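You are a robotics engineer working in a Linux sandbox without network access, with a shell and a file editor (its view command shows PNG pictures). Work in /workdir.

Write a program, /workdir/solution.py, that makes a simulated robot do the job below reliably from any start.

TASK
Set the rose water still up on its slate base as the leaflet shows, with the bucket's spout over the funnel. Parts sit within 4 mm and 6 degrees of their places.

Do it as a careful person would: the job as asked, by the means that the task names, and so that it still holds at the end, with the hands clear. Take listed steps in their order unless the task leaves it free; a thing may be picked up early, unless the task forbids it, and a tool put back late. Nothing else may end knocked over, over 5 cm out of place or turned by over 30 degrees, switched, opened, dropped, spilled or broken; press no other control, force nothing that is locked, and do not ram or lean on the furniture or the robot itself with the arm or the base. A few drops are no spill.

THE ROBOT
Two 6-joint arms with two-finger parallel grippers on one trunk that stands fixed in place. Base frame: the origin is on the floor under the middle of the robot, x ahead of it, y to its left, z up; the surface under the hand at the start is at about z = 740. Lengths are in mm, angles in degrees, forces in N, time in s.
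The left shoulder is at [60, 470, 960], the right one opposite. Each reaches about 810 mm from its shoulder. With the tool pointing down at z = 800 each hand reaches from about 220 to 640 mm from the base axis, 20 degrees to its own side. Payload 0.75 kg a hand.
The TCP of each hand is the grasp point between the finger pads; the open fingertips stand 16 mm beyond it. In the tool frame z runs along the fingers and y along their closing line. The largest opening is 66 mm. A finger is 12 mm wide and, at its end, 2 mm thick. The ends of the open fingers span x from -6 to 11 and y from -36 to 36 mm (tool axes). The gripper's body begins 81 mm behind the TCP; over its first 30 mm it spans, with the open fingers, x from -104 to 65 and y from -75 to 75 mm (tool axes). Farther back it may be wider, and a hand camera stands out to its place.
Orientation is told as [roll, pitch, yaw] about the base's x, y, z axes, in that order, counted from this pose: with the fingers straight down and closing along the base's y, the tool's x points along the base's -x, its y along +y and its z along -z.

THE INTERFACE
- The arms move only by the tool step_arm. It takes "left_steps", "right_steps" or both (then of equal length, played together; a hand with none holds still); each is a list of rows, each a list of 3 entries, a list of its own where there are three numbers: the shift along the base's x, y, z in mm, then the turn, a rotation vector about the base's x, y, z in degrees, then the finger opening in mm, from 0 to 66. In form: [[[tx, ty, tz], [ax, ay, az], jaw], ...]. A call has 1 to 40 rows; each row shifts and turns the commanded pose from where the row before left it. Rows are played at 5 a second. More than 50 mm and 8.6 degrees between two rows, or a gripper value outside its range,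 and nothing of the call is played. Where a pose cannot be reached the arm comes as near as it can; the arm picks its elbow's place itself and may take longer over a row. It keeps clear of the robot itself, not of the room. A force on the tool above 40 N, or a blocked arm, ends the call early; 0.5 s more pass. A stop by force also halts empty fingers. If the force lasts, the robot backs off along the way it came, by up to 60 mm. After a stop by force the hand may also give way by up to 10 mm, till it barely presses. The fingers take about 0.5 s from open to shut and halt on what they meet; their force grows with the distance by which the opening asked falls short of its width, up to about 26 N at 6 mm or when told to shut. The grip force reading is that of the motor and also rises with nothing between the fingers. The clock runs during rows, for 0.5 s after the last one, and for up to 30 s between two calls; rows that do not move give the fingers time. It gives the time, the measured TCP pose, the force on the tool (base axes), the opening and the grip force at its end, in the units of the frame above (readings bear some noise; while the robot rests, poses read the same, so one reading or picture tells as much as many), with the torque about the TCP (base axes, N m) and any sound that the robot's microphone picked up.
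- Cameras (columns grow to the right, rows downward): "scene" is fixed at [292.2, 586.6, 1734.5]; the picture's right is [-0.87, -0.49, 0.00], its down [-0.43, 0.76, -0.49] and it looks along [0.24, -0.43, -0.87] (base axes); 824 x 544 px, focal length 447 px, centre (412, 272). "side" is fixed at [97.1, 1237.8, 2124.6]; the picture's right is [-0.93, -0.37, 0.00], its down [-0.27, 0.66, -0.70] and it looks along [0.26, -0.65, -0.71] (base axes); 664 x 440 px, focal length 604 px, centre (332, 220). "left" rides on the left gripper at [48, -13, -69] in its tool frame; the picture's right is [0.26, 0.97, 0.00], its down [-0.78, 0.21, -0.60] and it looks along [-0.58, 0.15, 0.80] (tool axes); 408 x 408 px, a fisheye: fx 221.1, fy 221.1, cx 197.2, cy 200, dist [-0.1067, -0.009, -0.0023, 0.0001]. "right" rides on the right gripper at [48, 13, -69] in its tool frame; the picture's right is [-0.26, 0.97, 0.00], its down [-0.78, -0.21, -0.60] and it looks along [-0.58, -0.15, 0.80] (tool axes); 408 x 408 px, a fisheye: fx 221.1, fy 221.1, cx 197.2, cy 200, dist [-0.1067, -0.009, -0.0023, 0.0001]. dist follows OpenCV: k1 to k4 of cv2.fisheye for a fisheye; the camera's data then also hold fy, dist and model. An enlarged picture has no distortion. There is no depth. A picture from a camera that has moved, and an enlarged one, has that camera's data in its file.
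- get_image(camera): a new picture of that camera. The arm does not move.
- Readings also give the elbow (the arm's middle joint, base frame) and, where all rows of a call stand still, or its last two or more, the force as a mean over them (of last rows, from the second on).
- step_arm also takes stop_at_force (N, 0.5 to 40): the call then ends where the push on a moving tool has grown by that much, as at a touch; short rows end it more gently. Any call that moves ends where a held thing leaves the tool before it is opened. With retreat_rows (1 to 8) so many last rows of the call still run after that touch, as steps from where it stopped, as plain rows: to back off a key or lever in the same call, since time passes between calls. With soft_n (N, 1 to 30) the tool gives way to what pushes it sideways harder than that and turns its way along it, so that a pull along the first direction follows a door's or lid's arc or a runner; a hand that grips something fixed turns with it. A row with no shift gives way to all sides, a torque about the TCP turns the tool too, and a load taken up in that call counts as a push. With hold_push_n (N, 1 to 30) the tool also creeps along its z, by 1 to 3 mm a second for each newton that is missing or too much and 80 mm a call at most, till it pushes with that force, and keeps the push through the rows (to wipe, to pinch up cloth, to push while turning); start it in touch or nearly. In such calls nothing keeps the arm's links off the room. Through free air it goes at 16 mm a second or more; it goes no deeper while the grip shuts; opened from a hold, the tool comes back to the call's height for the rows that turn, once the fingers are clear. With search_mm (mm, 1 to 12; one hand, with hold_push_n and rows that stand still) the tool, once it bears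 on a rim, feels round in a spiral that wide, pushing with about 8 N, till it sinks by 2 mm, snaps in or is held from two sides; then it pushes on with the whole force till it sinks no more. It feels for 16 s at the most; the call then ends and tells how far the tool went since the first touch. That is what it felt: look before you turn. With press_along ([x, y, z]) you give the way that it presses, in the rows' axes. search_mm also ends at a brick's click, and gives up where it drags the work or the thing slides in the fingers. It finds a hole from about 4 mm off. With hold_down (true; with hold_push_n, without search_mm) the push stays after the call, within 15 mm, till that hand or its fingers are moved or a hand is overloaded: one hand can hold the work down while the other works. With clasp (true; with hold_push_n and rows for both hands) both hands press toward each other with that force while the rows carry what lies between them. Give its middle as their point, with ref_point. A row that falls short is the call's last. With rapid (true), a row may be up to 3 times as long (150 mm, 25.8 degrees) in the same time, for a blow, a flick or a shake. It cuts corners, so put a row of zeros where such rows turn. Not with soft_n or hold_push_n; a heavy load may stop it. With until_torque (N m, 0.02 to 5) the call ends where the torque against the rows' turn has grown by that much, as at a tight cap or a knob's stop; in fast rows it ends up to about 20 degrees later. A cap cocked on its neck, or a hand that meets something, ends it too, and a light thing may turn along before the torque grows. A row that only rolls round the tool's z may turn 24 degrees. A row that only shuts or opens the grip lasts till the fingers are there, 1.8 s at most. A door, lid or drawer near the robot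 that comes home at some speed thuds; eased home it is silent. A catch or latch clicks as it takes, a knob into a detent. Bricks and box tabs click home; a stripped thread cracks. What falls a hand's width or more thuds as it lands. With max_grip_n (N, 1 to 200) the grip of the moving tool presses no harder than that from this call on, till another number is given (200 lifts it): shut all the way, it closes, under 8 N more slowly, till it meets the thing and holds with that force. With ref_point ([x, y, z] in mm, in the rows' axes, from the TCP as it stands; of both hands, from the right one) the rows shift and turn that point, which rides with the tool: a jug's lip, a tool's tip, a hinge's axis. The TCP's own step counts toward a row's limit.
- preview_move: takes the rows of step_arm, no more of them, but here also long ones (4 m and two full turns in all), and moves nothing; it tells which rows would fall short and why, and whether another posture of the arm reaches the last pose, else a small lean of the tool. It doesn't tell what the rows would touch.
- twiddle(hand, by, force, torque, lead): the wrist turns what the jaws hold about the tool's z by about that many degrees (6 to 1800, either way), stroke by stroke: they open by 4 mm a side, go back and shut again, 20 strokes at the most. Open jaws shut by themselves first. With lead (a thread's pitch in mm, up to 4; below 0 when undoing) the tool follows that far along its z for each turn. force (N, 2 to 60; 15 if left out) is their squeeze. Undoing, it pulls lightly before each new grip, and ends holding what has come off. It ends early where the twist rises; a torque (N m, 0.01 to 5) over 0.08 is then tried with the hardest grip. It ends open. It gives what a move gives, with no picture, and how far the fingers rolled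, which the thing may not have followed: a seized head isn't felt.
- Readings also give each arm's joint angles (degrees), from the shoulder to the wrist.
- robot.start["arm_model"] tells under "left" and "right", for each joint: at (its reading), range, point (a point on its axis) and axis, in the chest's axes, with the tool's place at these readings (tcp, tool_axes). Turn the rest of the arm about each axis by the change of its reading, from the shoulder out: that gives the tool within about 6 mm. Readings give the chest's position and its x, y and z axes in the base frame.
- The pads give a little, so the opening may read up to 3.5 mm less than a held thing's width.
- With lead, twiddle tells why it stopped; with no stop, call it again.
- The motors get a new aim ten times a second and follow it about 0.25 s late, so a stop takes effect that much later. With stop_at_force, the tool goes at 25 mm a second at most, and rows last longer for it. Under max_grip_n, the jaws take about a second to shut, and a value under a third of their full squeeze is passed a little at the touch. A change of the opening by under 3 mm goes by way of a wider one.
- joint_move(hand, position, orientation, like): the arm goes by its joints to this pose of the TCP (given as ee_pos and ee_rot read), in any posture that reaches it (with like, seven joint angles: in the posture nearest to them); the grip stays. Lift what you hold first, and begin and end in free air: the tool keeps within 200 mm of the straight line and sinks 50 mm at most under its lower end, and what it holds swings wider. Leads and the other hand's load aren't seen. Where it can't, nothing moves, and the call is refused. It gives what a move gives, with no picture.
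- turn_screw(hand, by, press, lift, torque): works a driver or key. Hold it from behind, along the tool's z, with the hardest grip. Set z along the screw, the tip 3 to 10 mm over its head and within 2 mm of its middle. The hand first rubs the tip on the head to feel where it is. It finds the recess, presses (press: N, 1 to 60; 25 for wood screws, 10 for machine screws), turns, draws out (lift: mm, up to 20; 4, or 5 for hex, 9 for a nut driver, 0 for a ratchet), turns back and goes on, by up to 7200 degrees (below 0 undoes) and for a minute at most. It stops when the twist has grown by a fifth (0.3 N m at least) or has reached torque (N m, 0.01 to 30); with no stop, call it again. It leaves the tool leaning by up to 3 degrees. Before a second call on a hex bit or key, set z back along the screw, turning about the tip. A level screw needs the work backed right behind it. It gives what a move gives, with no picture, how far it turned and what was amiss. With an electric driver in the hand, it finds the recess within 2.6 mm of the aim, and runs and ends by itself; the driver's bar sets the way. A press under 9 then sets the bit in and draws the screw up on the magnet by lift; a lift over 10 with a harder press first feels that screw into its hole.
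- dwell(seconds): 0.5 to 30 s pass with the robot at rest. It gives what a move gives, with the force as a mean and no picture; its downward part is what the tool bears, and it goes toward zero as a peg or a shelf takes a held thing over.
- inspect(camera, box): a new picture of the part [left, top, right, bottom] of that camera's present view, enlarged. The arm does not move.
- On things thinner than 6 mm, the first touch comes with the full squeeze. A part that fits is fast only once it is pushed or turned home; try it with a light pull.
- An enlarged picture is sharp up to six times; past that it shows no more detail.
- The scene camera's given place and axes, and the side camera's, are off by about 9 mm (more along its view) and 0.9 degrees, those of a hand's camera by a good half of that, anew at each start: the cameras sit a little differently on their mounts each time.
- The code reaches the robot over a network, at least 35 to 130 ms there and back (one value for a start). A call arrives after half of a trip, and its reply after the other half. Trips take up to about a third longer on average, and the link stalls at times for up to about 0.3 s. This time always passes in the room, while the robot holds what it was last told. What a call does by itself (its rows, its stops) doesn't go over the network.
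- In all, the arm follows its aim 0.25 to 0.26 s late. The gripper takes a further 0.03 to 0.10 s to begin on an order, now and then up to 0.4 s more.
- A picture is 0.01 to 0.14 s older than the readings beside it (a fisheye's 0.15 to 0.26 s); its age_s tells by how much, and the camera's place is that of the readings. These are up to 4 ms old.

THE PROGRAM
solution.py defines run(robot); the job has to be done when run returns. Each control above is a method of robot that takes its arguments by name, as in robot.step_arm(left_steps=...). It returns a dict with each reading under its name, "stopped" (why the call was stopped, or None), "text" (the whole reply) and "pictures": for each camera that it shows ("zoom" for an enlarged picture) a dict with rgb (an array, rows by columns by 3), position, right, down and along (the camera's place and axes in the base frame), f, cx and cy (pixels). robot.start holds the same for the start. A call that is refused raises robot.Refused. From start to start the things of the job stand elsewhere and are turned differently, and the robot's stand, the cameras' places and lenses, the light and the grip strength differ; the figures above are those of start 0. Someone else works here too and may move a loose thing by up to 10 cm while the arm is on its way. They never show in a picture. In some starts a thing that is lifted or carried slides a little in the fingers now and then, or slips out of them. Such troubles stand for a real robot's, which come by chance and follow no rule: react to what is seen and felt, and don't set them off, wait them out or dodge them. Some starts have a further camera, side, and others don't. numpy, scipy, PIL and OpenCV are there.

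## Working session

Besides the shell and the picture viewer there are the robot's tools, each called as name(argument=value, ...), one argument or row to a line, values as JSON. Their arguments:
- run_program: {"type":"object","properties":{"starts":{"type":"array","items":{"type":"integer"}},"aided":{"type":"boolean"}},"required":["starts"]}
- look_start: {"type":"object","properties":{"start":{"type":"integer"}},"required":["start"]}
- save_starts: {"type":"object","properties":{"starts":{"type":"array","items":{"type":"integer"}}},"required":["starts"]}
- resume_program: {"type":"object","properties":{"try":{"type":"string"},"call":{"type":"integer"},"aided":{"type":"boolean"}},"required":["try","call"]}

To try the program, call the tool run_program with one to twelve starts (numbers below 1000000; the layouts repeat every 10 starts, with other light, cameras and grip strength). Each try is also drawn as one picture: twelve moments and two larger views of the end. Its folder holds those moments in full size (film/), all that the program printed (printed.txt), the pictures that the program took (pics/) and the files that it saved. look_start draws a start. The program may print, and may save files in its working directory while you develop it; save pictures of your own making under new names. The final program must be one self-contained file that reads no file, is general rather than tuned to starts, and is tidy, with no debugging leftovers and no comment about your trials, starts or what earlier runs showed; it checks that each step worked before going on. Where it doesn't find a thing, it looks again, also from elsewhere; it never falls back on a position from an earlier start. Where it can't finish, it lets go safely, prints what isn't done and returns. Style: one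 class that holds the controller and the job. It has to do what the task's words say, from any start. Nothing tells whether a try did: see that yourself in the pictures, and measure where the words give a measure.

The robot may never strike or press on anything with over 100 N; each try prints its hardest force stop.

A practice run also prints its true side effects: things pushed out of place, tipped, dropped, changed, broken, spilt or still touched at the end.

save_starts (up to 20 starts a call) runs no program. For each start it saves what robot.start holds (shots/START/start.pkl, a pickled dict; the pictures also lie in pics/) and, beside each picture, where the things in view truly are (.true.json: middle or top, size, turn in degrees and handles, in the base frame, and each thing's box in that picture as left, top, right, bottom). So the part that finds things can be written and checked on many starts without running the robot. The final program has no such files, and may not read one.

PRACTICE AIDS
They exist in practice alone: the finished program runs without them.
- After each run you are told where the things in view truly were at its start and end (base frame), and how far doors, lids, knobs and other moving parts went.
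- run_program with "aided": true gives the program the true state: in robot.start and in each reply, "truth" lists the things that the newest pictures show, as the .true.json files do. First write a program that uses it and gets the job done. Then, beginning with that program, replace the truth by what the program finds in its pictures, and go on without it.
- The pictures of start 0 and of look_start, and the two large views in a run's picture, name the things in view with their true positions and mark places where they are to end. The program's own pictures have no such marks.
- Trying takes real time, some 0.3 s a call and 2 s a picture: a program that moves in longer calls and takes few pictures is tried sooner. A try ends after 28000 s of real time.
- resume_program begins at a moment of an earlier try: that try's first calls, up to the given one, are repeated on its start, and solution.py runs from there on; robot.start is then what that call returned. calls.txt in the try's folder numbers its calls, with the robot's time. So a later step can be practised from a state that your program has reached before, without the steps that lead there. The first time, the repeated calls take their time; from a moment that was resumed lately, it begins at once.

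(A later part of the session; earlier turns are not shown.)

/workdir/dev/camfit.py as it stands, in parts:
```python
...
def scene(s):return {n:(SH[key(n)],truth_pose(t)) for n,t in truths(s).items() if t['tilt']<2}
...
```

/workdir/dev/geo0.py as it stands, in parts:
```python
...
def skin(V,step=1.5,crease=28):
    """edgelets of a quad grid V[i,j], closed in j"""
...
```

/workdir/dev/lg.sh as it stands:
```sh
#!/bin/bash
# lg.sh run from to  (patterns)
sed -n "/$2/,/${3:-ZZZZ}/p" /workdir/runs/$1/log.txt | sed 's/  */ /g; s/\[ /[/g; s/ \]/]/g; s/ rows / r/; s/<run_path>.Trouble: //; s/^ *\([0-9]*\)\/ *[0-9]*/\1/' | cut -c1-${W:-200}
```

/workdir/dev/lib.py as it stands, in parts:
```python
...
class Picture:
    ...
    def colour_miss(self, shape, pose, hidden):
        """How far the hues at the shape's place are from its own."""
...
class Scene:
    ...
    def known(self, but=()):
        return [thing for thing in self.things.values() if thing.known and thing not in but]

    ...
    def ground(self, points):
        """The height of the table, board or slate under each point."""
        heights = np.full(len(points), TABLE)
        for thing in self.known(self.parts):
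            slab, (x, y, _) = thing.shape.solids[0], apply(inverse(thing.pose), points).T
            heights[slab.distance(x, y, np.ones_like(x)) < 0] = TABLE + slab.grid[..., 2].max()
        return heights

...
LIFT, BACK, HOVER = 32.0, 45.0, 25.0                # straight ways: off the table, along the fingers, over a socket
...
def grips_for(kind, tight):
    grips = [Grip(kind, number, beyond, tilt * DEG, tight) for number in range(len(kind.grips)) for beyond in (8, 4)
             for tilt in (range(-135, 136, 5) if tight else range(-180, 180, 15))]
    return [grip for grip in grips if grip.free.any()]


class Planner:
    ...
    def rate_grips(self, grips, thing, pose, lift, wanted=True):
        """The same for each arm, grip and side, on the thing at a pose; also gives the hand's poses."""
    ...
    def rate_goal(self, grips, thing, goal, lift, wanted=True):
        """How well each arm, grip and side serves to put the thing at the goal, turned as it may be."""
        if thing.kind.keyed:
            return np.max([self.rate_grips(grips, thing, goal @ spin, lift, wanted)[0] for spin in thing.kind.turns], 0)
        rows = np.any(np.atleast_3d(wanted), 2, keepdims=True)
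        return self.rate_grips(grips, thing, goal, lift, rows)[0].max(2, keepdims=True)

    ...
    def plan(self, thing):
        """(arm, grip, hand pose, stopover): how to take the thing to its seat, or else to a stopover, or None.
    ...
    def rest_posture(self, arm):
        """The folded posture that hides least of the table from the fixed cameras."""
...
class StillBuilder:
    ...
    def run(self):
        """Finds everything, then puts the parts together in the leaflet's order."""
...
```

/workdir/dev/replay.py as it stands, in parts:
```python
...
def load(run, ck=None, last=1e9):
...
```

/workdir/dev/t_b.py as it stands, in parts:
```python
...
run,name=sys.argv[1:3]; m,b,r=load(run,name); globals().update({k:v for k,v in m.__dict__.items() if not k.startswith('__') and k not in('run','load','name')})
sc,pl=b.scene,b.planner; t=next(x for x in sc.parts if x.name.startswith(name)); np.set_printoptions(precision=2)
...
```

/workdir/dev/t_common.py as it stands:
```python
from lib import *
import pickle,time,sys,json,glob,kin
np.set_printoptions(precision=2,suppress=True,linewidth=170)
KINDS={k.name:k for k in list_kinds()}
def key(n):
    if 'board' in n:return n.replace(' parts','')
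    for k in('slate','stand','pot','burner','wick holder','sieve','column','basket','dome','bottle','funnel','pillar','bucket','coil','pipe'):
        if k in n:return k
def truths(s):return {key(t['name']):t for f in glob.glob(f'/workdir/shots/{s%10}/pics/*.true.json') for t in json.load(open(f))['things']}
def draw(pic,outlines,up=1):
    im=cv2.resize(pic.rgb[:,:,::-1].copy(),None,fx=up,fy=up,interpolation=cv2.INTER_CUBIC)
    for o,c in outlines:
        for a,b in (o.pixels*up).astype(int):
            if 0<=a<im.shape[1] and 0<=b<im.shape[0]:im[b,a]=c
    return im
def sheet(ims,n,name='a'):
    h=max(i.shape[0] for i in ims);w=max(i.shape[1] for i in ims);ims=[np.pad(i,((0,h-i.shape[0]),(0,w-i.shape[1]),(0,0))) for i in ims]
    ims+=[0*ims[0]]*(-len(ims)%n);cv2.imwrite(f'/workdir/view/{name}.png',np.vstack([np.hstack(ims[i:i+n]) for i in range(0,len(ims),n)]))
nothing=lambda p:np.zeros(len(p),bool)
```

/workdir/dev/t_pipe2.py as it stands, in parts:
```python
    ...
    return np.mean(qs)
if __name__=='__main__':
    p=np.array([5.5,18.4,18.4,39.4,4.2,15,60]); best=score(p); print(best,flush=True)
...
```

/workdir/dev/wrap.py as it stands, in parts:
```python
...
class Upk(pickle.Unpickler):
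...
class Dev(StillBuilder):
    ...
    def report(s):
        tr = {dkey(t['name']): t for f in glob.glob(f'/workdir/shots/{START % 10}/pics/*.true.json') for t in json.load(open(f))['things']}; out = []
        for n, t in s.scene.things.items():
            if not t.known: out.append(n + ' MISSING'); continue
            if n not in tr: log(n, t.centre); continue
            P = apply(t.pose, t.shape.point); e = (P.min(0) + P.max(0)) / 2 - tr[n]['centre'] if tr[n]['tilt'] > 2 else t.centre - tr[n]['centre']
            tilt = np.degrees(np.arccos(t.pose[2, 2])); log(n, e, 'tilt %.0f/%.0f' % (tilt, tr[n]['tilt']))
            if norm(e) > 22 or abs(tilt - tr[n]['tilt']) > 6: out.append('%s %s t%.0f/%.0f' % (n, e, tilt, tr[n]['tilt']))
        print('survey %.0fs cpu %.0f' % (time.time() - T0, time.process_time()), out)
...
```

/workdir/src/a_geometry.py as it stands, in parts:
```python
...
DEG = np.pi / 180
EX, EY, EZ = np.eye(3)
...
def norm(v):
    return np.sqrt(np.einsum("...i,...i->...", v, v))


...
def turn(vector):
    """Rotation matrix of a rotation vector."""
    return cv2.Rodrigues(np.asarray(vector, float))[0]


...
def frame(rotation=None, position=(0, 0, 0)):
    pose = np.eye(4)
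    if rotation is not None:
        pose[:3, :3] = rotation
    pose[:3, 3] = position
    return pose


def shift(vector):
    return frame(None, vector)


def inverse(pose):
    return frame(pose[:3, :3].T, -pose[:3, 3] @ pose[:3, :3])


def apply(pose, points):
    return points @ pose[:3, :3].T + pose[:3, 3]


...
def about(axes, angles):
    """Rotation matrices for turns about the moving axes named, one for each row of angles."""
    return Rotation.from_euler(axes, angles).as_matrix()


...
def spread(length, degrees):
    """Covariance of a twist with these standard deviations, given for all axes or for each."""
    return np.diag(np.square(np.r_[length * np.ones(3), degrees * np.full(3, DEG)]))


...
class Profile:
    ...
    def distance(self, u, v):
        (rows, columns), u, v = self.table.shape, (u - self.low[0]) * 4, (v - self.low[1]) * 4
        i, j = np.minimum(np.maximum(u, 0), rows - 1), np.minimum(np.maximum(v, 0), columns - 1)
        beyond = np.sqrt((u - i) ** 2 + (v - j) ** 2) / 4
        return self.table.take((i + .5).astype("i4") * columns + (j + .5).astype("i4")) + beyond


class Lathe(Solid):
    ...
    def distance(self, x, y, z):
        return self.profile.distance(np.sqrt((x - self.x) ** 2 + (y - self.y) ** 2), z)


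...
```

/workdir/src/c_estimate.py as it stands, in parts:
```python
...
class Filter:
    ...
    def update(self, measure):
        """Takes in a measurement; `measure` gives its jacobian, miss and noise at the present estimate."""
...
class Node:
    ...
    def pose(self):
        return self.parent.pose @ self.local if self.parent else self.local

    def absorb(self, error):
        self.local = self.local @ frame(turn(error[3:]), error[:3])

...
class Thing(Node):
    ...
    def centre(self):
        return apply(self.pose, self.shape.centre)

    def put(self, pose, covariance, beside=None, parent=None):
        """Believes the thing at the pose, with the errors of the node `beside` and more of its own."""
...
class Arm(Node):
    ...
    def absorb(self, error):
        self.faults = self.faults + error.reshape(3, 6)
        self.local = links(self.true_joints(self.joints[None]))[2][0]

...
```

```bash
cd /workdir; python dev/mont.py 017_start87 197 199 204 210 215 194; cat dev/mont.py; ls dev
```

```text
import sys,cv2,numpy as np,glob
run=sys.argv[1]; names=sys.argv[2:]; H=520
ims=[]
for n in names:
    f=sorted(glob.glob(f'/workdir/runs/{run}/ov/{int(n):04d}_*'))[0]; i=cv2.imread(f)
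    if i.shape[1]>i.shape[0]*1.2: w=i.shape[0]; x=(i.shape[1]-w)//2; i=i[:,x:x+w]
    i=cv2.resize(i,(H,H),interpolation=cv2.INTER_CUBIC); i=(255*(i/255.)**.75).astype('u1'); cv2.putText(i,f.split('/')[-1][:-4],(5,20),0,.7,(0,255,255),2); ims.append(i)
c=min(3,len(ims)); ims+=[0*ims[0]]*(-len(ims)%c)
cv2.imwrite('/workdir/view/a.png',np.vstack([np.hstack(ims[k:k+c]) for k in range(0,len(ims),c)]))
armfit.py
armfit2.py
boards.py
build.sh
bundle.py
cam_004_start0.pkl
cam_004_start10.pkl
cam_005_start20.pkl
camb_004_start0.pkl
camb_004_start10.pkl
camb_005_start20.pkl
camfit.py
closeups.py
conf.json
ed.py
ev.sh
exp1.py
exp2.py
exp3.py
exp4.py
exp5.py
f_bucket.py
f_finger.py
f_finger2.py
f_mount.py
f_pipe.py
f_slate.py
f_slate2.py
fitprof.py
fitshape.py
fp2.py
geo0.py
grip_view.py
kin.py
lag.py
lag2.py
lag3.py
leaf.py
lg.sh
lib.py
models0.py
mont.py
prof0.py
replay.py
t_b.py
t_common.py
t_disc.py
t_fit.py
t_fric.py
t_fric2.py
t_fric3.py
t_fric4.py
t_furn.py
t_leaf.py
t_leaf2.py
t_leaf3.py
t_mem.py
t_pipe1.py
t_pipe2.py
t_plan.py
t_prof.py
t_pw.py
t_same.py
t_smoke.py
t_sp.py
t_why.py
tidy1.py
tri.py
v1.py
wrap.py
```

View /workdir/view/a.png

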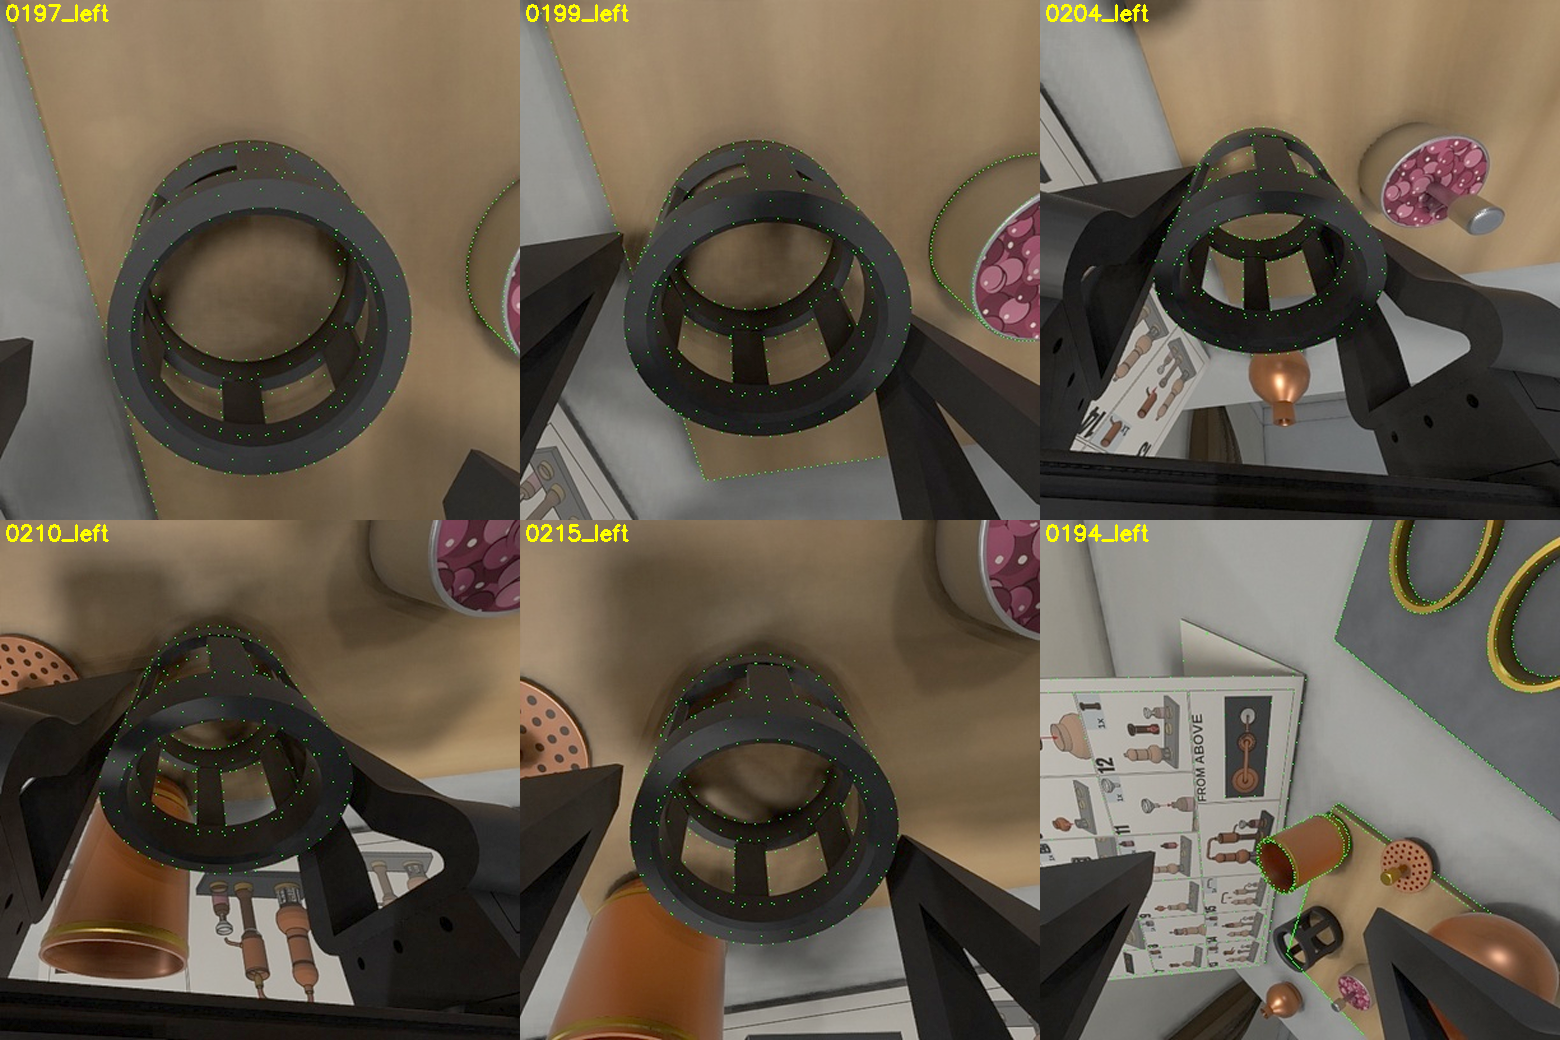

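```bash
cd /workdir/dev; export OMP_NUM_THREADS=1 OPENBLAS_NUM_THREADS=1; cat > t_cand.py <<'E'
# t_cand.py RUN lastcall part x y : prints peaks/fits for a part near its true place
from replay import *
m,b,r=load(sys.argv[1],None,int(sys.argv[2])); name=sys.argv[3]; P=np.array([float(sys.argv[4]),float(sys.argv[5])])
S=m.Scene; _p=S.peaks; _c=S.candidates; _n=m.fit_near; cur={}
def peaks(s,pic,kind,level):
    out=list(_p(s,pic,kind,level))
    if kind.name==name and np.all(np.abs(P-pic.patch[0])<=np.add(pic.patch[1],10)):
        print(pic.tag,'L',level,'peaks',[('%.2f'%sc,int(m.norm(m.apply(p,kind.core.centre)[:2]-P))) for sc,p in out])
    return out
def fit_near(pic,shape,guess,*a):
    f=_n(pic,shape,guess,*a)
    if shape is b.scene.things[name].kind.core:
        c=m.apply(pic.camera.pose@guess,shape.centre)
        if m.norm(c[:2]-P)<40 and f.share: print('    fit',pic.tag,c,'q%.2f s%.2f'%(f.quality,f.share),'tilt %.0f'%np.degrees(np.arccos((pic.camera.pose@f.pose)[2,2])),'hue %.3f'%pic.colour_miss(shape,f.pose,lambda p:p[:,2]<0))
    return f
S.peaks=peaks; m.fit_near=fit_near
try: b.run()
except Diverged as e: print('diverged',e)
E
python t_cand.py 017_start87 104 stand 594 282 > /tmp/a.txt & python t_cand.py 017_start86 110 "wick holder" 310 66 > /tmp/b.txt; wait; cut -c1-150 /tmp/a.txt | head -70;  cut -c1-150 /tmp/b.txt | head -50
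```

```text
0011_scene L 0 peaks [('0.41', 15), ('0.27', 202), ('0.24', 32), ('0.23', 62)]
    fit 0011_scene [579. 277. 777.] q0.79 s1.00 tilt 0 hue 0.259
0011_scene L 0 peaks [('0.40', 15), ('0.24', 35), ('0.19', 46), ('0.19', 58)]
    fit 0011_scene [579. 277. 777.] q0.66 s1.00 tilt 0 hue 0.139
0011_scene L 1 peaks [('0.38', 15), ('0.25', 44), ('0.24', 33), ('0.23', 14)]
    fit 0011_scene [579. 277. 778.] q0.30 s1.00 tilt 87 hue 0.141
0029_side L 0 peaks [('0.47', 14), ('0.28', 13), ('0.24', 41), ('0.17', 31)]
    fit 0029_side [582. 274. 777.] q0.69 s1.00 tilt 1 hue 0.119
0029_side L 0 peaks [('0.47', 14), ('0.28', 13), ('0.24', 41), ('0.18', 31)]
    fit 0029_side [582. 274. 777.] q0.70 s1.00 tilt 1 hue 0.119
0029_side L 1 peaks [('0.35', 14), ('0.27', 4), ('0.24', 31), ('0.23', 21)]
    fit 0029_side [582. 274. 778.] q0.25 s1.00 tilt 79 hue 0.098
    fit 0029_side [594. 286. 778.] q0.12 s1.00 tilt 95 hue 0.122
    fit 0029_side [570. 262. 778.] q0.10 s0.97 tilt 93 hue 0.091
    fit 0029_side [585. 301. 778.] q0.04 s1.00 tilt 90 hue 0.126
0036_scene L 1 peaks [('0.38', 12), ('0.25', 50), ('0.23', 44), ('0.22', 33)]
    fit 0036_scene [585. 274. 778.] q0.47 s1.00 tilt 98 hue 0.099
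0036_scene L 2 peaks [('0.43', 14), ('0.34', 35), ('0.32', 20), ('0.29', 45)]
    fit 0036_scene [582. 274. 777.] q0.57 s1.00 tilt 179 hue 0.174
    fit 0036_scene [561.  295.  788.2] q0.23 s0.97 tilt 41 hue 0.119
    fit 0036_scene [594.  262.  788.2] q0.34 s0.92 tilt 36 hue 0.033
0042_side L 1 peaks [('0.34', 16), ('0.30', 1), ('0.23', 18), ('0.21', 26)]
    fit 0042_side [582. 271. 778.] q0.26 s1.00 tilt 75 hue 0.097
    fit 0042_side [594. 283. 778.] q0.13 s0.92 tilt 97 hue 0.116
    fit 0042_side [585. 298. 778.] q0.13 s1.00 tilt 87 hue 0.121
0042_side L 2 peaks [('0.51', 12), ('0.38', 29), ('0.37', 7), ('0.28', 22)]
    fit 0042_side [585. 274. 777.] q0.55 s1.00 tilt 179 hue 0.099
    fit 0042_side [573.  262.  785.2] q0.53 s0.92 tilt 32 hue 0.048
    fit 0042_side [591.  289.  785.2] q0.30 s0.91 tilt 27 hue 0.115
    fit 0043_side [578.2 266.7 787.3] q0.26 s0.93 tilt 32 hue 0.025
0067_left L 0 peaks [('0.44', 5), ('0.27', 15), ('0.19', 23), ('0.14', 49)]
    fit 0067_left [590. 279. 777.] q0.58 s1.00 tilt 1 hue 0.102
0067_left L 0 peaks [('0.44', 5), ('0.27', 15), ('0.19', 23), ('0.14', 49)]
    fit 0067_left [590. 279. 777.] q0.58 s1.00 tilt 1 hue 0.102
0067_left L 1 peaks [('0.30', 12), ('0.26', 9), ('0.20', 40), ('0.18', 26)]
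    fit 0067_left [593. 294. 778.] q0.10 s1.00 tilt 88 hue 0.124
    fit 0067_left [590. 273. 778.] q0.13 s0.95 tilt 99 hue 0.092
0067_left L 2 peaks [('0.51', 11), ('0.35', 10), ('0.24', 17), ('0.22', 27)]
    fit 0067_left [587.  273.  785.2] q0.34 s0.89 tilt 19 hue 0.025
    fit 0067_left [599.  291.  785.2] q0.19 s1.00 tilt 4 hue 0.089
0069_left L 0 peaks [('0.21', 7), ('0.21', 21), ('0.17', 42), ('0.14', 61)]
    fit 0069_left [596. 303. 777.] q0.44 s0.50 tilt 11 hue 0.125
0069_left L 0 peaks [('0.21', 7), ('0.21', 21), ('0.17', 42), ('0.14', 61)]
    fit 0069_left [596. 303. 777.] q0.44 s0.50 tilt 11 hue 0.125
0069_left L 1 peaks [('0.24', 7), ('0.21', 35), ('0.18', 67), ('0.17', 27)]
    fit 0069_left [590. 288. 778.] q0.32 s0.37 tilt 91 hue 0.122
    fit 0069_left [608. 315. 778.] q0.11 s0.68 tilt 97 hue 0.120
    fit 0069_left [593. 309. 778.] q0.14 s0.49 tilt 108 hue 0.120
0069_left L 2 peaks [('0.28', 30), ('0.24', 9), ('0.23', 73), ('0.21', 11)]
    fit 0069_left [599.  312.  785.2] q0.27 s0.45 tilt 29 hue 0.099
    fit 0069_left [590. 291. 778.] q0.23 s0.40 tilt 74 hue 0.114
    fit 0069_left [605.  285.  787.1] q0.26 s0.43 tilt 125 hue 0.112
0071_left L 0 peaks [('0.37', 4), ('0.32', 18), ('0.21', 18), ('0.18', 60)]
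    fit 0071_left [590. 282. 777.] q0.60 s0.79 tilt 1 hue 0.205
    fit 0071_left [590. 300. 777.] q0.28 s0.88 tilt 19 hue 0.127
0071_left L 0 peaks [('0.37', 4), ('0.32', 18), ('0.21', 18), ('0.18', 60)]
    fit 0071_left [590. 282. 777.] q0.60 s0.79 tilt 1 hue 0.205
    fit 0071_left [590. 300. 777.] q0.28 s0.88 tilt 19 hue 0.127
0071_left L 1 peaks [('0.37', 30), ('0.31', 13), ('0.30', 7), ('0.23', 48)]
    fit 0071_left [587. 312. 778.] q0.19 s0.86 tilt 93 hue 0.134
    fit 0071_left [587. 294. 778.] q0.41 s0.72 tilt 89 hue 0.180
    fit 0071_left [590. 276. 778.] q0.40 s0.72 tilt 91 hue 0.119
0071_left L 2 peaks [('0.36', 30), ('0.34', 48), ('0.31', 5), ('0.30', 19)]
    fit 0071_left [587. 312. 778.] q0.19 s0.86 tilt 93 hue 0.134
    fit 0071_left [590. 279. 777.] q0.59 s0.80 tilt 180 hue 0.282
    fit 0071_left [581. 297. 778.] q0.41 s0.80 tilt 87 hue 0.144
0073_left L 0 peaks [('0.39', 8), ('0.21', 33), ('0.12', 45), ('0.11', 64)]
    fit 0073_left [587. 278. 777.] q0.61 s0.85 tilt 0 hue 0.095
0073_left L 0 peaks [('0.39', 8), ('0.21', 33), ('0.12', 45), ('0.11', 64)]
    fit 0073_left [587. 278. 777.] q0.61 s0.85 tilt 0 hue 0.095
0007_scene L 0 peaks [('0.47', 42), ('0.37', 243), ('0.34', 42), ('0.28', 43)]
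0007_scene L 0 peaks [('0.46', 40), ('0.36', 39), ('0.28', 270), ('0.26', 39)]
0007_scene L 1 peaks [('0.42', 39), ('0.33', 279), ('0.30', 38), ('0.30', 42)]
0022_side L 0 peaks [('0.46', 18), ('0.39', 12), ('0.35', 260), ('0.27', 8)]
    fit 0022_side [296.   54.  753.5] q0.43 s1.00 tilt 2 hue 0.037
    fit 0022_side [299.   60.  753.5] q0.41 s1.00 tilt 2 hue 0.036
0022_side L 0 peaks [('0.46', 18), ('0.41', 12), ('0.27', 5), ('0.24', 25)]
    fit 0022_side [296.   54.  753.5] q0.41 s1.00 tilt 1 hue 0.070
    fit 0022_side [299.   60.  753.5] q0.42 s1.00 tilt 1 hue 0.049
0022_side L 1 peaks [('0.43', 22), ('0.34', 16), ('0.29', 31), ('0.27', 14)]
    fit 0022_side [293.  51. 748.] q0.42 s1.00 tilt 98 hue 0.022
    fit 0022_side [296.  57. 748.] q0.25 s1.00 tilt 79 hue 0.078
0032_scene L 1 peaks [('0.42', 20), ('0.30', 23), ('0.30', 174), ('0.29', 21)]
0032_scene L 2 peaks [('0.48', 21), ('0.45', 19), ('0.39', 20), ('0.37', 16)]
0038_side L 1 peaks [('0.44', 22), ('0.35', 19), ('0.34', 31), ('0.31', 27)]
    fit 0038_side [293.  51. 748.] q0.41 s1.00 tilt 99 hue 0.033
    fit 0038_side [293.  57. 748.] q0.29 s1.00 tilt 85 hue 0.063
    fit 0038_side [287.  45. 748.] q0.23 s1.00 tilt 76 hue 0.051
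0038_side L 2 peaks [('0.50', 22), ('0.48', 16), ('0.44', 11), ('0.43', 29)]
    fit 0038_side [293.   51.  752.3] q0.28 s1.00 tilt 29 hue 0.028
    fit 0038_side [296.   57.  753.5] q0.29 s1.00 tilt 162 hue 0.025
    fit 0038_side [299.  63. 754.] q0.25 s1.00 tilt 35 hue 0.068
    fit 0038_side [287.   48.  749.1] q0.28 s1.00 tilt 46 hue 0.019
survey 121s cpu 113 ['wick holder MISSING']
diverged (111, 'step_arm')
```

```bash
cd /workdir; grep -E "found wick|CHECKPOINT (burner|wick)|TROUBLE" runs/017_start86/log.txt | cut -c1-140 | head -20; W=120 dev/lg.sh 017_start86 'CHECKPOINT wick' 'found wick' | head -30; W=100 dev/lg.sh 017_start86 'found' 'CHECKPOINT burner' | grep "#" | tail -22; python dev/mont.py 017_start86 7 22 32
```

```text
 559/107 >> CHECKPOINT burner call 105
 629/115 >> CHECKPOINT burner2 call 128
 709/122 >> CHECKPOINT wick call 155
 737/126 >> found wick holder L0 [304.   58.9 753.6] tilt 2 q0.66 -> True 0.70
709 >> CHECKPOINT wick call 155
714 0156_scene | stand + q0.70 s1.00 x0 d0.0 | pot + q0.76 s1.00 x1 d0.0 | sieve + q0.72 s1.00 x1 d0.1 | column + q0.66 
721 #158 r r31 pos [115.5 -217.1 1037.4] F [1.2 2.9 1.2] w 54.6 
723 0157_scene | slate + q0.68 s0.87 x1 d0.0 | bottle + q0.67 s0.26 x1 d0.1 | funnel + q0.69 s0.96 x0 d0.1 | pillar + q0
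724 0159_scene | wick ho ? q0.25 s0.49
731 #163 l r21 pos [254.9 65.7 905.] F [-0.5 2.7 0.7] w 66.1 
733 0160_side | wick ho ? q0.17 s0.55
737 0164_left | slate + q0.67 s0.88 x1 d0.0 | boiler + q0.86 s0.35 x11 d0.0 | leaflet + q0.72 s0.41 x1 d0.1 | column + q
737 0165_left | wick ho + q0.70 s1.00 x1 d0.4
737 >> found wick holder L0 [304. 58.9 753.6] tilt 2 q0.66 -> True 0.70
2057 #561 r r33 pos [556.8 -79.2 1083.3] F [-6.2 -5.8 -2.9] w 18.5 
2070 #565 r r8 pos [556.6 -80. 1063.4] F [6.1 6.1 0.5] w 18.5 
2077 #567 r r7 pos [556.3 -80.4 1053.1] F [3.4 3. 0.4] w 18.5 
2087 #569 r r9 pos [556.8 -80.8 1030.5] F [0.9 1.3 0.8] w 18.5 
2102 #571 r r9 pos [556.8 -81.2 1010.1] F [0.9 1.6 1.2] w 18.5 
2115 #573 r r9 pos [557.9 -80.6 990.2] F [0.5 0.4 2.1] w 18.5 
2124 #575 r r6 pos [558.4 -80.9 988.8] F [1.1 0.4 0.8] w 35.4 
2126 #576 r r10 pos [534.6 -101.8 1023.5] F [5.6 3.8 0.1] w 35.4 
2152 #583 r r31 pos [392.1 -292. 856.9] F [0.9 1.8 2.1] w 28.2 
2156 #585 r r12 pos [347.6 -304.2 816.] F [4.8 2.2 -2.7] w 28.2 
2160 #587 r r7 pos [333.6 -309.7 802.6] F [3.4 1.1 -3.2] w 28.2 
2162 #588 r r7 pos [322. -311.8 794.6] F [3.8 2.1 -2.8] w 28.2 
2164 #589 r r8 pos [321.5 -311.2 794.6] F [1.9 0.4 0.] w 10.7 
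2168 #590 r r10 pos [321.4 -310.3 825.2] F [4. 2.2 -3.1] w 10.7 
2183 #592 r r40 pos [617.6 -93.2 1056.8] F [-3.7 -2.8 -1.4] w 10.7 
2184 #593 r r1 pos [617.7 -93.3 1056.9] F [-4.7 -1.9 -2.] w 10.7 
2199 #597 r r8 pos [616.6 -92.6 1038.1] F [7. 4.5 -0.1] w 10.7 
2205 #599 r r7 pos [617.9 -92.7 1024.5] F [2.4 1.6 0.6] w 10.7 
2217 #601 r r5 pos [617.4 -92.5 1022.5] F [5.9 3.9 1.8] w 10.7 
2230 #603 r r6 pos [616.9 -91.8 1023.] F [-0.7 0.6 0.8] w 27.6 
2232 #604 r r10 pos [591. -118.1 1048.7] F [6.9 3.5 0.3] w 27.6 
2250 #608 r r27 pos [114.3 -216.6 1037.6] F [0.8 3.1 2.2] w 27.6 
```

View /workdir/view/a.png

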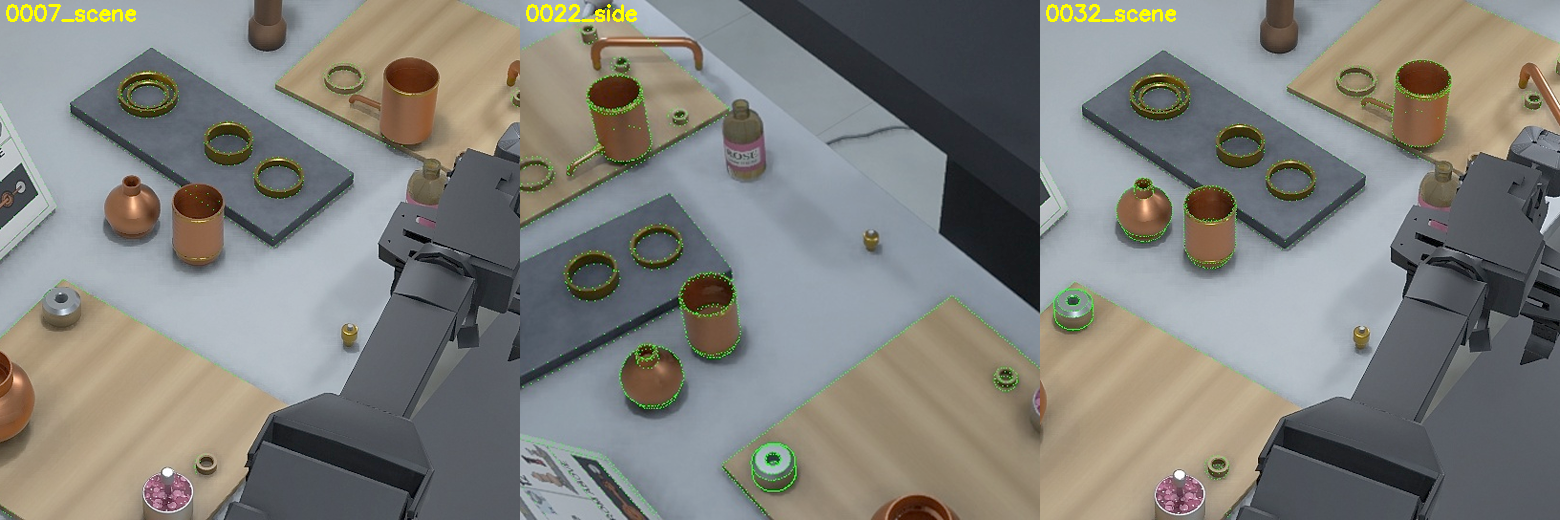

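```bash
cd /workdir; W=150 dev/lg.sh 017_start80 'CHECKPOINT dome ' 'CHECKPOINT bottle' | grep -E "dome [+?-]|planned|PICK|TROUBLE|in hand" | head -24; cat dev/t_plan.py | head -70; python - <<'E'
import json,glob
for l in range(10):
    tr={t['name']:t for f in glob.glob(f'/workdir/shots/{l}/pics/*.true.json') for t in json.load(open(f))['things']}
    print(l,[(n.split()[-1],round(t['tilt'])) for n,t in tr.items() if t['tilt']>2],[(n[:6],[round(x) for x in t['centre'][:2]],round(t.get('turn',0))) for n,t in tr.items() if 'board' in n or 'leaf' in n or 'slate' in n])
E
```

```text
858 0257_scene | dome + q0.71 s1.00 x1 d0.1
863 planned dome None
879 0261_left | dome + q0.77 s1.00 x16 d0.4 | slate + q0.90 s0.08 x16 d0.1
879 >> TROUBLE no grip takes the dome to its place
919 0278_scene | dome + q0.71 s1.00 x1 d0.0
926 planned dome None
935 0281_left | dome + q0.74 s1.00 x1 d0.1
935 >> TROUBLE no grip takes the dome to its place
971 0297_scene | dome + q0.71 s1.00 x1 d0.1
976 planned dome None
988 0300_left | dome + q0.76 s1.00 x8 d0.6
988 >> TROUBLE no grip takes the dome to its place
1024 0316_scene | dome + q0.72 s1.00 x1 d0.0
1031 planned dome None
1047 0320_left | dome + q0.75 s1.00 x16 d0.1
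1047 >> TROUBLE no grip takes the dome to its place
1086 0337_scene | dome + q0.72 s1.00 x1 d0.0
1090 planned dome None
1101 0340_left | dome + q0.76 s1.00 x4 d0.1
1101 >> TROUBLE no grip takes the dome to its place
1137 0356_scene | dome + q0.72 s1.00 x1 d0.1
1142 planned dome None
1142 >> PICK dome left width 19 tilt 60 cost 5.4 at [635.8 53.5 771.1] q [-23.3 70.2 39.3 -67.9 49. 92.4]
1158 0359_left | dome + q0.73 s1.00 x10 d0.2
from t_common import *
# offline planning on true upright poses
for s in map(int,sys.argv[1:]):
    st=pickle.load(open(f'../shots/{s}/start.pkl','rb'));sc=Scene(st);pl=Planner(sc);pl.floor=TABLE;tr=truths(s)
    for n,t in sc.things.items():
        if n in tr:
            R=about('ZX',[tr[n]['yaw']*DEG,tr[n]['tilt']*DEG]);P=t.shape.point@R.T
            t.put(frame(R,np.array(tr[n]['centre'])-(np.r_[(R@t.shape.centre)[:2],0]+[0,0,(P[:,2].min()+P[:,2].max())/2])),spread(1,1))
    sc.things['leaflet'].put(frame(turn(-EZ*np.pi/2),(700,250 if s!=8 else 430,740)),spread(1,1))
    for a in sc.arms:a.joints=pl.rest_postures(a)[0];a.absorb(np.zeros(18))
    out=[];t0=time.time()
    for t in sc.parts:
        if not t.known:out.append(t.name+' n/a');t.put(sc.seat(t),spread(1,1));continue
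        r=pl.plan(t)
        if r is None:out.append(t.name[:4]+' NONE')
        else:
            arm,g,tool,stop=r;path=pl.route(arm,arm.solve(g.backed(tool,BACK)[None])[0],g.opening)
            out.append('%s %s%.0f/%.1f%s%s'%(t.name[:4],arm.name[0],g.tilt/DEG,g.cost+g.rise*10,'' if stop is None else str(stop[:2,3].astype(int)),'' if path is not None else ' NOWAY'))
        t.put(sc.seat(t),spread(1,1))
    print(s,'%.0fs'%(time.time()-t0),', '.join(out),flush=True)
0 [('plate', 19)] [('slate ', [510, -20], 0), ('boiler', [471, 294], 0)]
1 [('column', 90), ('dome', 120), ('pipe', 4)] [('slate ', [653, -107], 0), ('cooler', [490, -385], 0)]
2 [('stand', 12), ('basket', 18), ('dome', 87), ('bucket', 90)] [('slate ', [537, -17], 0), ('boiler', [440, 295], 0)]
3 [('stand', 17), ('column', 90), ('pillar', 88), ('bucket', 3)] [('slate ', [513, -120], 0), ('boiler', [501, 203], 0)]
4 [('stand', 15), ('pillar', 88), ('bucket', 90)] [('slate ', [510, -70], 0), ('cooler', [490, -385], 0)]
5 [('holder', 90)] [('slate ', [450, -104], 0), ('cooler', [440, -435], 0)]
6 [('funnel', 63), ('pipe', 4)] [('slate ', [583, -78], 0), ('cooler', [434, -322], 0)]
7 [('pipe', 4)] [('slate ', [488, -5], 0), ('cooler', [494, -352], 0)]
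8 [('stand', 14), ('pot', 46)] [('slate ', [641, 129], 0), ('cooler', [473, -174], 0)]
9 [('plate', 17), ('pipe', 4)] [('slate ', [460, -20], 0), ('boiler', [440, 295], 0)]
```

```bash
cd /workdir/dev; export OMP_NUM_THREADS=1 OPENBLAS_NUM_THREADS=1; cat t_b.py; cat > t_lay.py <<'E'
from replay import *
for l in range(10):
    m,b,r=load(f'017_start8{l}','burner'); sc=b.scene
    yaw=lambda t: round(np.degrees(np.arctan2(t.pose[1,0],t.pose[0,0])))
    out=[(t.name[:4],t.pose[:2,3].round().astype(int).tolist(),yaw(t)) for t in sc.known(sc.parts)]
    gaps=[]
    for t in sc.parts:
        if not t.known: continue
        P=m.apply(t.pose,t.kind.skin)[:,:2]
        g=min((m.cdist(P,m.apply(o.pose,o.kind.skin)[:,:2]).min(),o.name) for o in sc.known([t]) if 'board' not in o.name)
        gaps.append((round(g[0]),t.name[:4],g[1][:4]))
    reach=max(min(m.norm(t.centre[:2]-[60,s*470]) for s in(1,-1)) for t in sc.parts if t.known)
    print(l,out,sorted(gaps)[:4],round(reach))
E
python t_lay.py
```

```text
from replay import *
import time
run,name=sys.argv[1:3]; m,b,r=load(run,name); globals().update({k:v for k,v in m.__dict__.items() if not k.startswith('__') and k not in('run','load','name')})
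sc,pl=b.scene,b.planner; t=next(x for x in sc.parts if x.name.startswith(name)); np.set_printoptions(precision=2)
if len(sys.argv)>3: x,y,a=map(float,sys.argv[3:6]); sc.things['leaflet'].put(frame(turn(EZ*a*DEG),(x,y,740)),spread(1,1))
for hop in range(4):
    t0=time.time(); p=pl.plan(t)
    if p is None: print(run,'NONE %.0fs'%(time.time()-t0)); break
    arm,g,tool,stop=p; print(run,arm.name,'tilt %.0f w%s rise %s'%(g.tilt/DEG,g.width,g.rise),'hand',tool[:3,2],None if stop is None else (stop[:3,3].round(),stop[:3,2]),'%.0fs'%(time.time()-t0),flush=True)
    if stop is None: break
    t.put(stop,spread(1,1))
0 [('slat', [513, -30], -90), ('boil', [476, 286], -91), ('cool', [490, -346], -90), ('leaf', [729, 272], -100)] [(31, 'dome', 'slat'), (36, 'pot', 'slat'), (40, 'buck', 'slat'), (43, 'siev', 'pot')] 732
1 [('slat', [658, -109], -5), ('boil', [493, 245], -90), ('cool', [495, -389], -90), ('leaf', [728, 248], -88)] [(4, 'dome', 'leaf'), (28, 'burn', 'slat'), (48, 'bott', 'coil'), (48, 'coil', 'bott')] 721
2 [('slat', [538, -25], 84), ('boil', [443, 289], -90), ('cool', [443, -332], -90), ('leaf', [671, 270], -94)] [(1, 'dome', 'leaf'), (38, 'wick', 'dome'), (42, 'bask', 'stan'), (42, 'stan', 'bask')] 641
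3 [('slat', [522, -119], -89), ('boil', [508, 205], -90), ('cool', [489, -438], -88), ('leaf', [714, 204], -94)] [(24, 'dome', 'wick'), (24, 'wick', 'dome'), (32, 'burn', 'slat'), (36, 'pot', 'dome')] 717
4 [('slat', [507, -76], -90), ('boil', [488, 241], -90), ('cool', [486, -392], -90), ('leaf', [719, 189], -80)] [(24, 'bott', 'slat'), (26, 'pipe', 'slat'), (29, 'wick', 'slat'), (36, 'colu', 'pot')] 709
5 [('slat', [448, -111], 3), ('boil', [438, 189], -90), ('cool', [437, -444], -90), ('leaf', [664, 184], -98)] [(31, 'pipe', 'slat'), (41, 'dome', 'slat'), (42, 'bask', 'slat'), (53, 'coil', 'slat')] 634
6 [('slat', [579, -85], 173), ('boil', [436, 290], -90), ('cool', [429, -331], -91), ('leaf', [651, 296], -89)] [(23, 'colu', 'dome'), (23, 'dome', 'colu'), (63, 'coil', 'pill'), (63, 'pill', 'coil')] 662
7 [('slat', [482, -8], -13), ('boil', [483, 273], -95), ('cool', [487, -357], -92), ('leaf', [683, 263], -91)] [(29, 'pot', 'siev'), (29, 'siev', 'pot'), (33, 'colu', 'siev'), (44, 'funn', 'pipe')] 690
8 [('slat', [640, 130], -1), ('boil', [490, 459], -87), ('cool', [471, -175], -90), ('leaf', [727, 461], -98)] [(30, 'coil', 'slat'), (43, 'wick', 'leaf'), (47, 'bask', 'slat'), (54, 'buck', 'coil')] 735
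9 [('slat', [461, -18], -90), ('boil', [441, 298], -90), ('cool', [442, -334], -90), ('leaf', [676, 277], -87)] [(26, 'dome', 'slat'), (39, 'bott', 'pot'), (39, 'colu', 'slat'), (39, 'pot', 'bott')] 723
```

```bash
cd /workdir/dev; export OMP_NUM_THREADS=1 OPENBLAS_NUM_THREADS=1; cat > t_rand.py <<'E'
# t_rand.py first last : plans whole jobs on random layouts with perfect execution
from replay import *
import time
m,b,r=load('017_start80','burner'); globals().update({k:v for k,v in m.__dict__.items() if not k.startswith('__') and k not in('run','load')})
def layout(seed):
    g=np.random.default_rng(seed); u=m.Upk(open(f'/workdir/runs/017_start8{seed%10}/ck_burner.pkl','rb')); u.robot=None; d=u.load()[1]; sc,pl=d['scene'],d['planner']
    for t in sc.things.values(): t.tried=[]
    for t in sc.parts: t.known=False
    sl=sc.things['slate']; base=sl.pose
    for _ in range(99):
        p=shift(np.r_[g.uniform(-20,20,2),0])@base@frame(turn(EZ*(g.uniform(-8,8)+180*g.integers(2))*DEG))
        rs=[min(norm(apply(p,EX*x)[:2]-[60,s*470]) for s in(1,-1)) for x in(-92,28,100)]
        if rs[0]<735 and rs[2]<780: sl.put(p,spread(1,1)); break
    for k in g.permutation(14):
        t=sc.parts[k]
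        for _ in range(3000):
            xy=np.array([g.uniform(285,780),g.uniform(-170,600) if k<8 else g.uniform(-645,30)])
            if min(norm(xy-[60,s*470]) for s in(1,-1))>735: continue
            rests=t.kind.rests(int(g.random()<.12 or t.name=='pipe' and False)); rests=rests or t.kind.rests(0)
            if t.name=='pipe': rests=[frame(about('ZX',[g.uniform(0,7),90*DEG]),(0,0,6))] if g.random()<.3 else rests
            p=shift(np.r_[xy,740])@frame(turn(EZ*g.uniform(0,7)))@rests[g.integers(len(rests))]
            P=apply(p,t.kind.skin); h=sc.ground(P)
            if h.max()>750 or P[:,0].min()<262: continue
            p=shift(EZ*(h.max()-740))@p; P=apply(p,t.kind.skin)
            if all(cdist(P[:,:2],apply(o.pose,o.kind.skin if 'board' not in o.name else o.kind.skin[o.kind.skin[:,2]>10])[:,:2]).min()>(24 if o.kind.on or o is sl else 10 if o.name=='leaflet' else 2) for o in sc.known()) and sc.things['leaflet'].shape.distance(apply(inverse(sc.things['leaflet'].pose),P)).min()>5 and not(abs(apply(inverse(sc.things['leaflet'].pose),P)[:,0]).min()<260 and apply(inverse(sc.things['leaflet'].pose),P)[:,1].max()>20): break
        t.put(p,spread(1,1))
    for a in sc.arms: a.joints=pl.rest_posture(a); a.absorb(np.zeros(18))
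    return sc,pl
if __name__=='__main__':
  for seed in (range(int(sys.argv[1]),int(sys.argv[2])) if sys.argv[1]!='-' else map(int,sys.argv[2:])):
    sc,pl=layout(seed); out=[]; t0=time.time()
    if hasattr(pl,'early_move'):
        for k in range(8):
            e=pl.early_move()
            if e is None: break
            e[0].put(e[1][3],spread(1,1)); out.append('early '+e[0].name[:4])
    for t in sc.parts:
        note=''; c=t.centre.round().astype(int); tilt=np.degrees(np.arccos(min(1,t.pose[2,2])))
        for hop in range(5):
            p=pl.plan(t)
            if p is None:
                note+='NONE'
                seat=[np.isfinite(pl.rate_goal(grips_for(t.kind,k),t,sc.seat(t),t.kind.depth+HOVER)).any() for k in(False,True)]
                note+='(seat)' if not any(seat) else ''
                break
            note+='t'*(p[1].rise>0)
            if p[3] is None: break
            note+='s' if p[3][2,2]>.9 else 'l'; t.put(p[3],spread(1,1))
        else: note+='LOOP'
        if note and note not in('s',): out.append('%s %s'%(t.name[:4],note)+(' %s t%.0f'%(c[:2],tilt) if note!=note.lower() else ''))
        t.put(sc.seat(t),spread(1,1)); t.seated=True
    sl=sc.things['slate'].pose
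    print(seed,'%.0fs'%(time.time()-t0),sl[:2,3].astype(int),round(np.degrees(np.arctan2(sl[1,0],sl[0,0]))),', '.join(out),flush=True)
E
(timeout 560 python t_rand.py 0 30 > /tmp/r1.txt 2>&1 &); timeout 560 python t_rand.py 30 60 > /tmp/r2.txt 2>&1; cat /tmp/r1.txt /tmp/r2.txt | cut -c1-230
```

```text
0 9s [518 -39] -98 
1 28s [ 650 -111] -11 wick t, stan NONE [686  93] t0, bask l
2 18s [528 -33] 89 wick t
3 59s [ 505 -129] 96 
4 26s [524 -75] 98 pot t, colu t, bask t
5 10s [459 -98] -176 burn t, wick t
6 7s [580 -91] -9 buck t
7 7s [487   7] 171 
8 30s [630 117] -6 bott st, funn st, pipe NONE [ 488 -385] t90
9 55s [476 -26] 92 wick t, siev lllllLOOP [445 385] t127
10 14s [531 -41] 95 burn l
11 8s [643 -92] -12 burn t, wick t
12 8s [528  -7] 79 
13 60s [ 536 -105] 96 wick l, colu l
14 16s [520 -81] -87 
15 15s [455 -98] 1 
16 7s [581 -87] -14 
17 50s [495 -21] 168 burn t, siev lllllLOOP [566 299] t127
18 27s [635 138] -5 bott st, funn t
19 18s [458   0] 86 wick t, bask l
20 8s [504 -31] -97 
21 19s [ 655 -121] -1 wick l, siev t, bott t
22 18s [532 -37] 77 burn t, dome NONE [647 -75] t0, buck t
30 20s [502 -33] 83 siev NONE [616 -90] t0, pipe NONE [ 759 -511] t90
31 19s [ 665 -127] -12 siev t
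32 53s [524 -22] 82 burn t, wick tl, siev lllllLOOP [319 -43] t127
33 11s [ 519 -116] -82 
34 10s [487 -60] -94 stan tl
35 8s [ 441 -112] 10 
36 47s [565 -89] -1 siev lllllLOOP [438 591] t127
37 10s [490  -1] 160 
38 30s [639 119] 2 funn st
39 60s [461 -16] -96 siev lllllLOOP [603 273] t127, pipe NONE [ 631 -513] t90
40 15s [522 -22] -83 
41 11s [ 642 -100] -9 burn t, wick t
42 27s [549 -27] 90 wick tl, stan t, pipe NONE [ 716 -508] t90
43 17s [ 527 -137] -96 wick tl
44 21s [491 -85] -92 burn t, pipe NONE [ 736 -313] t90
45 11s [ 450 -109] -172 burn t, wick t
46 20s [ 594 -102] 169 
47 15s [491   1] -14 burn t
48 30s [635 133] -1 stan ts, pill l, pipe NONE [ 737 -222] t90
49 11s [455 -13] 88 pill t
50 16s [524 -16] -90 burn l
51 11s [ 652 -125] -10 pipe NONE [ 331 -559] t90
52 65s [542 -22] -96 siev lllllLOOP [487 419] t127, pipe NONE [ 653 -202] t90
```

```bash
cd /workdir/dev; export OMP_NUM_THREADS=1 OPENBLAS_NUM_THREADS=1; cat > t_r2.py <<'E'
from t_rand import *
for arg in sys.argv[1:]:
    seed,name=arg.split(':'); sc,pl=layout(int(seed)); t=next(x for x in sc.parts if x.name.startswith(name))
    def counts(): return [np.isfinite(pl.rate_grips(grips_for(t.kind,k),t,t.pose,LIFT)[0]).sum((1,2)).tolist() for k in(False,True)]
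    c0=counts()
    for o in sc.parts[:sc.parts.index(t)]: o.put(sc.seat(o),spread(1,1))
    c1=counts(); P=apply(t.pose,t.kind.skin); why={}
    for o in sc.known([t]):
        if o.shape.distance(apply(inverse(o.pose),P)).min()<150:
            o.known=False; c=counts(); o.known=True
            if c!=c1: why[o.name]=c
    print(arg,t.centre,'at first',c0,'at its turn',c1,'without',why,'goal',[np.isfinite(pl.rate_goal(grips_for(t.kind,k),t,sc.seat(t),t.kind.depth+HOVER)).sum((1,2)).tolist() for k in(False,True)],flush=True)
E
(python t_r2.py 1:stand 22:dome 30:sieve 32:sieve > /tmp/r1.txt 2>&1 &); python t_r2.py 51:pipe 8:pipe 39:pipe 52:pipe; sleep 5; cat /tmp/r1.txt
```

```text
51:pipe [ 331.3 -559.1  746. ] at first [[0, 0], [0, 0]] at its turn [[0, 0], [0, 0]] without {} goal [[60, 632], [292, 1790]]
8:pipe [ 487.8 -385.5  746. ] at first [[0, 6], [0, 0]] at its turn [[0, 6], [0, 0]] without {} goal [[692, 56], [2253, 166]]
39:pipe [ 630.9 -513.3  746. ] at first [[0, 0], [0, 0]] at its turn [[0, 0], [0, 0]] without {} goal [[778, 674], [2260, 1988]]
52:pipe [ 653.1 -202.3  746. ] at first [[0, 0], [0, 0]] at its turn [[0, 0], [0, 0]] without {} goal [[594, 482], [1324, 1233]]
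1:stand [686.1  93.2 768. ] at first [[0, 0], [0, 0]] at its turn [[0, 0], [0, 0]] without {'pot': [[5, 0], [103, 0]]} goal [[0, 18], [13, 56]]
22:dome [647.3 -75.4 771. ] at first [[0, 39], [0, 400]] at its turn [[0, 0], [0, 0]] without {'pot': [[0, 0], [0, 7]]} goal [[45, 76], [136, 229]]
```

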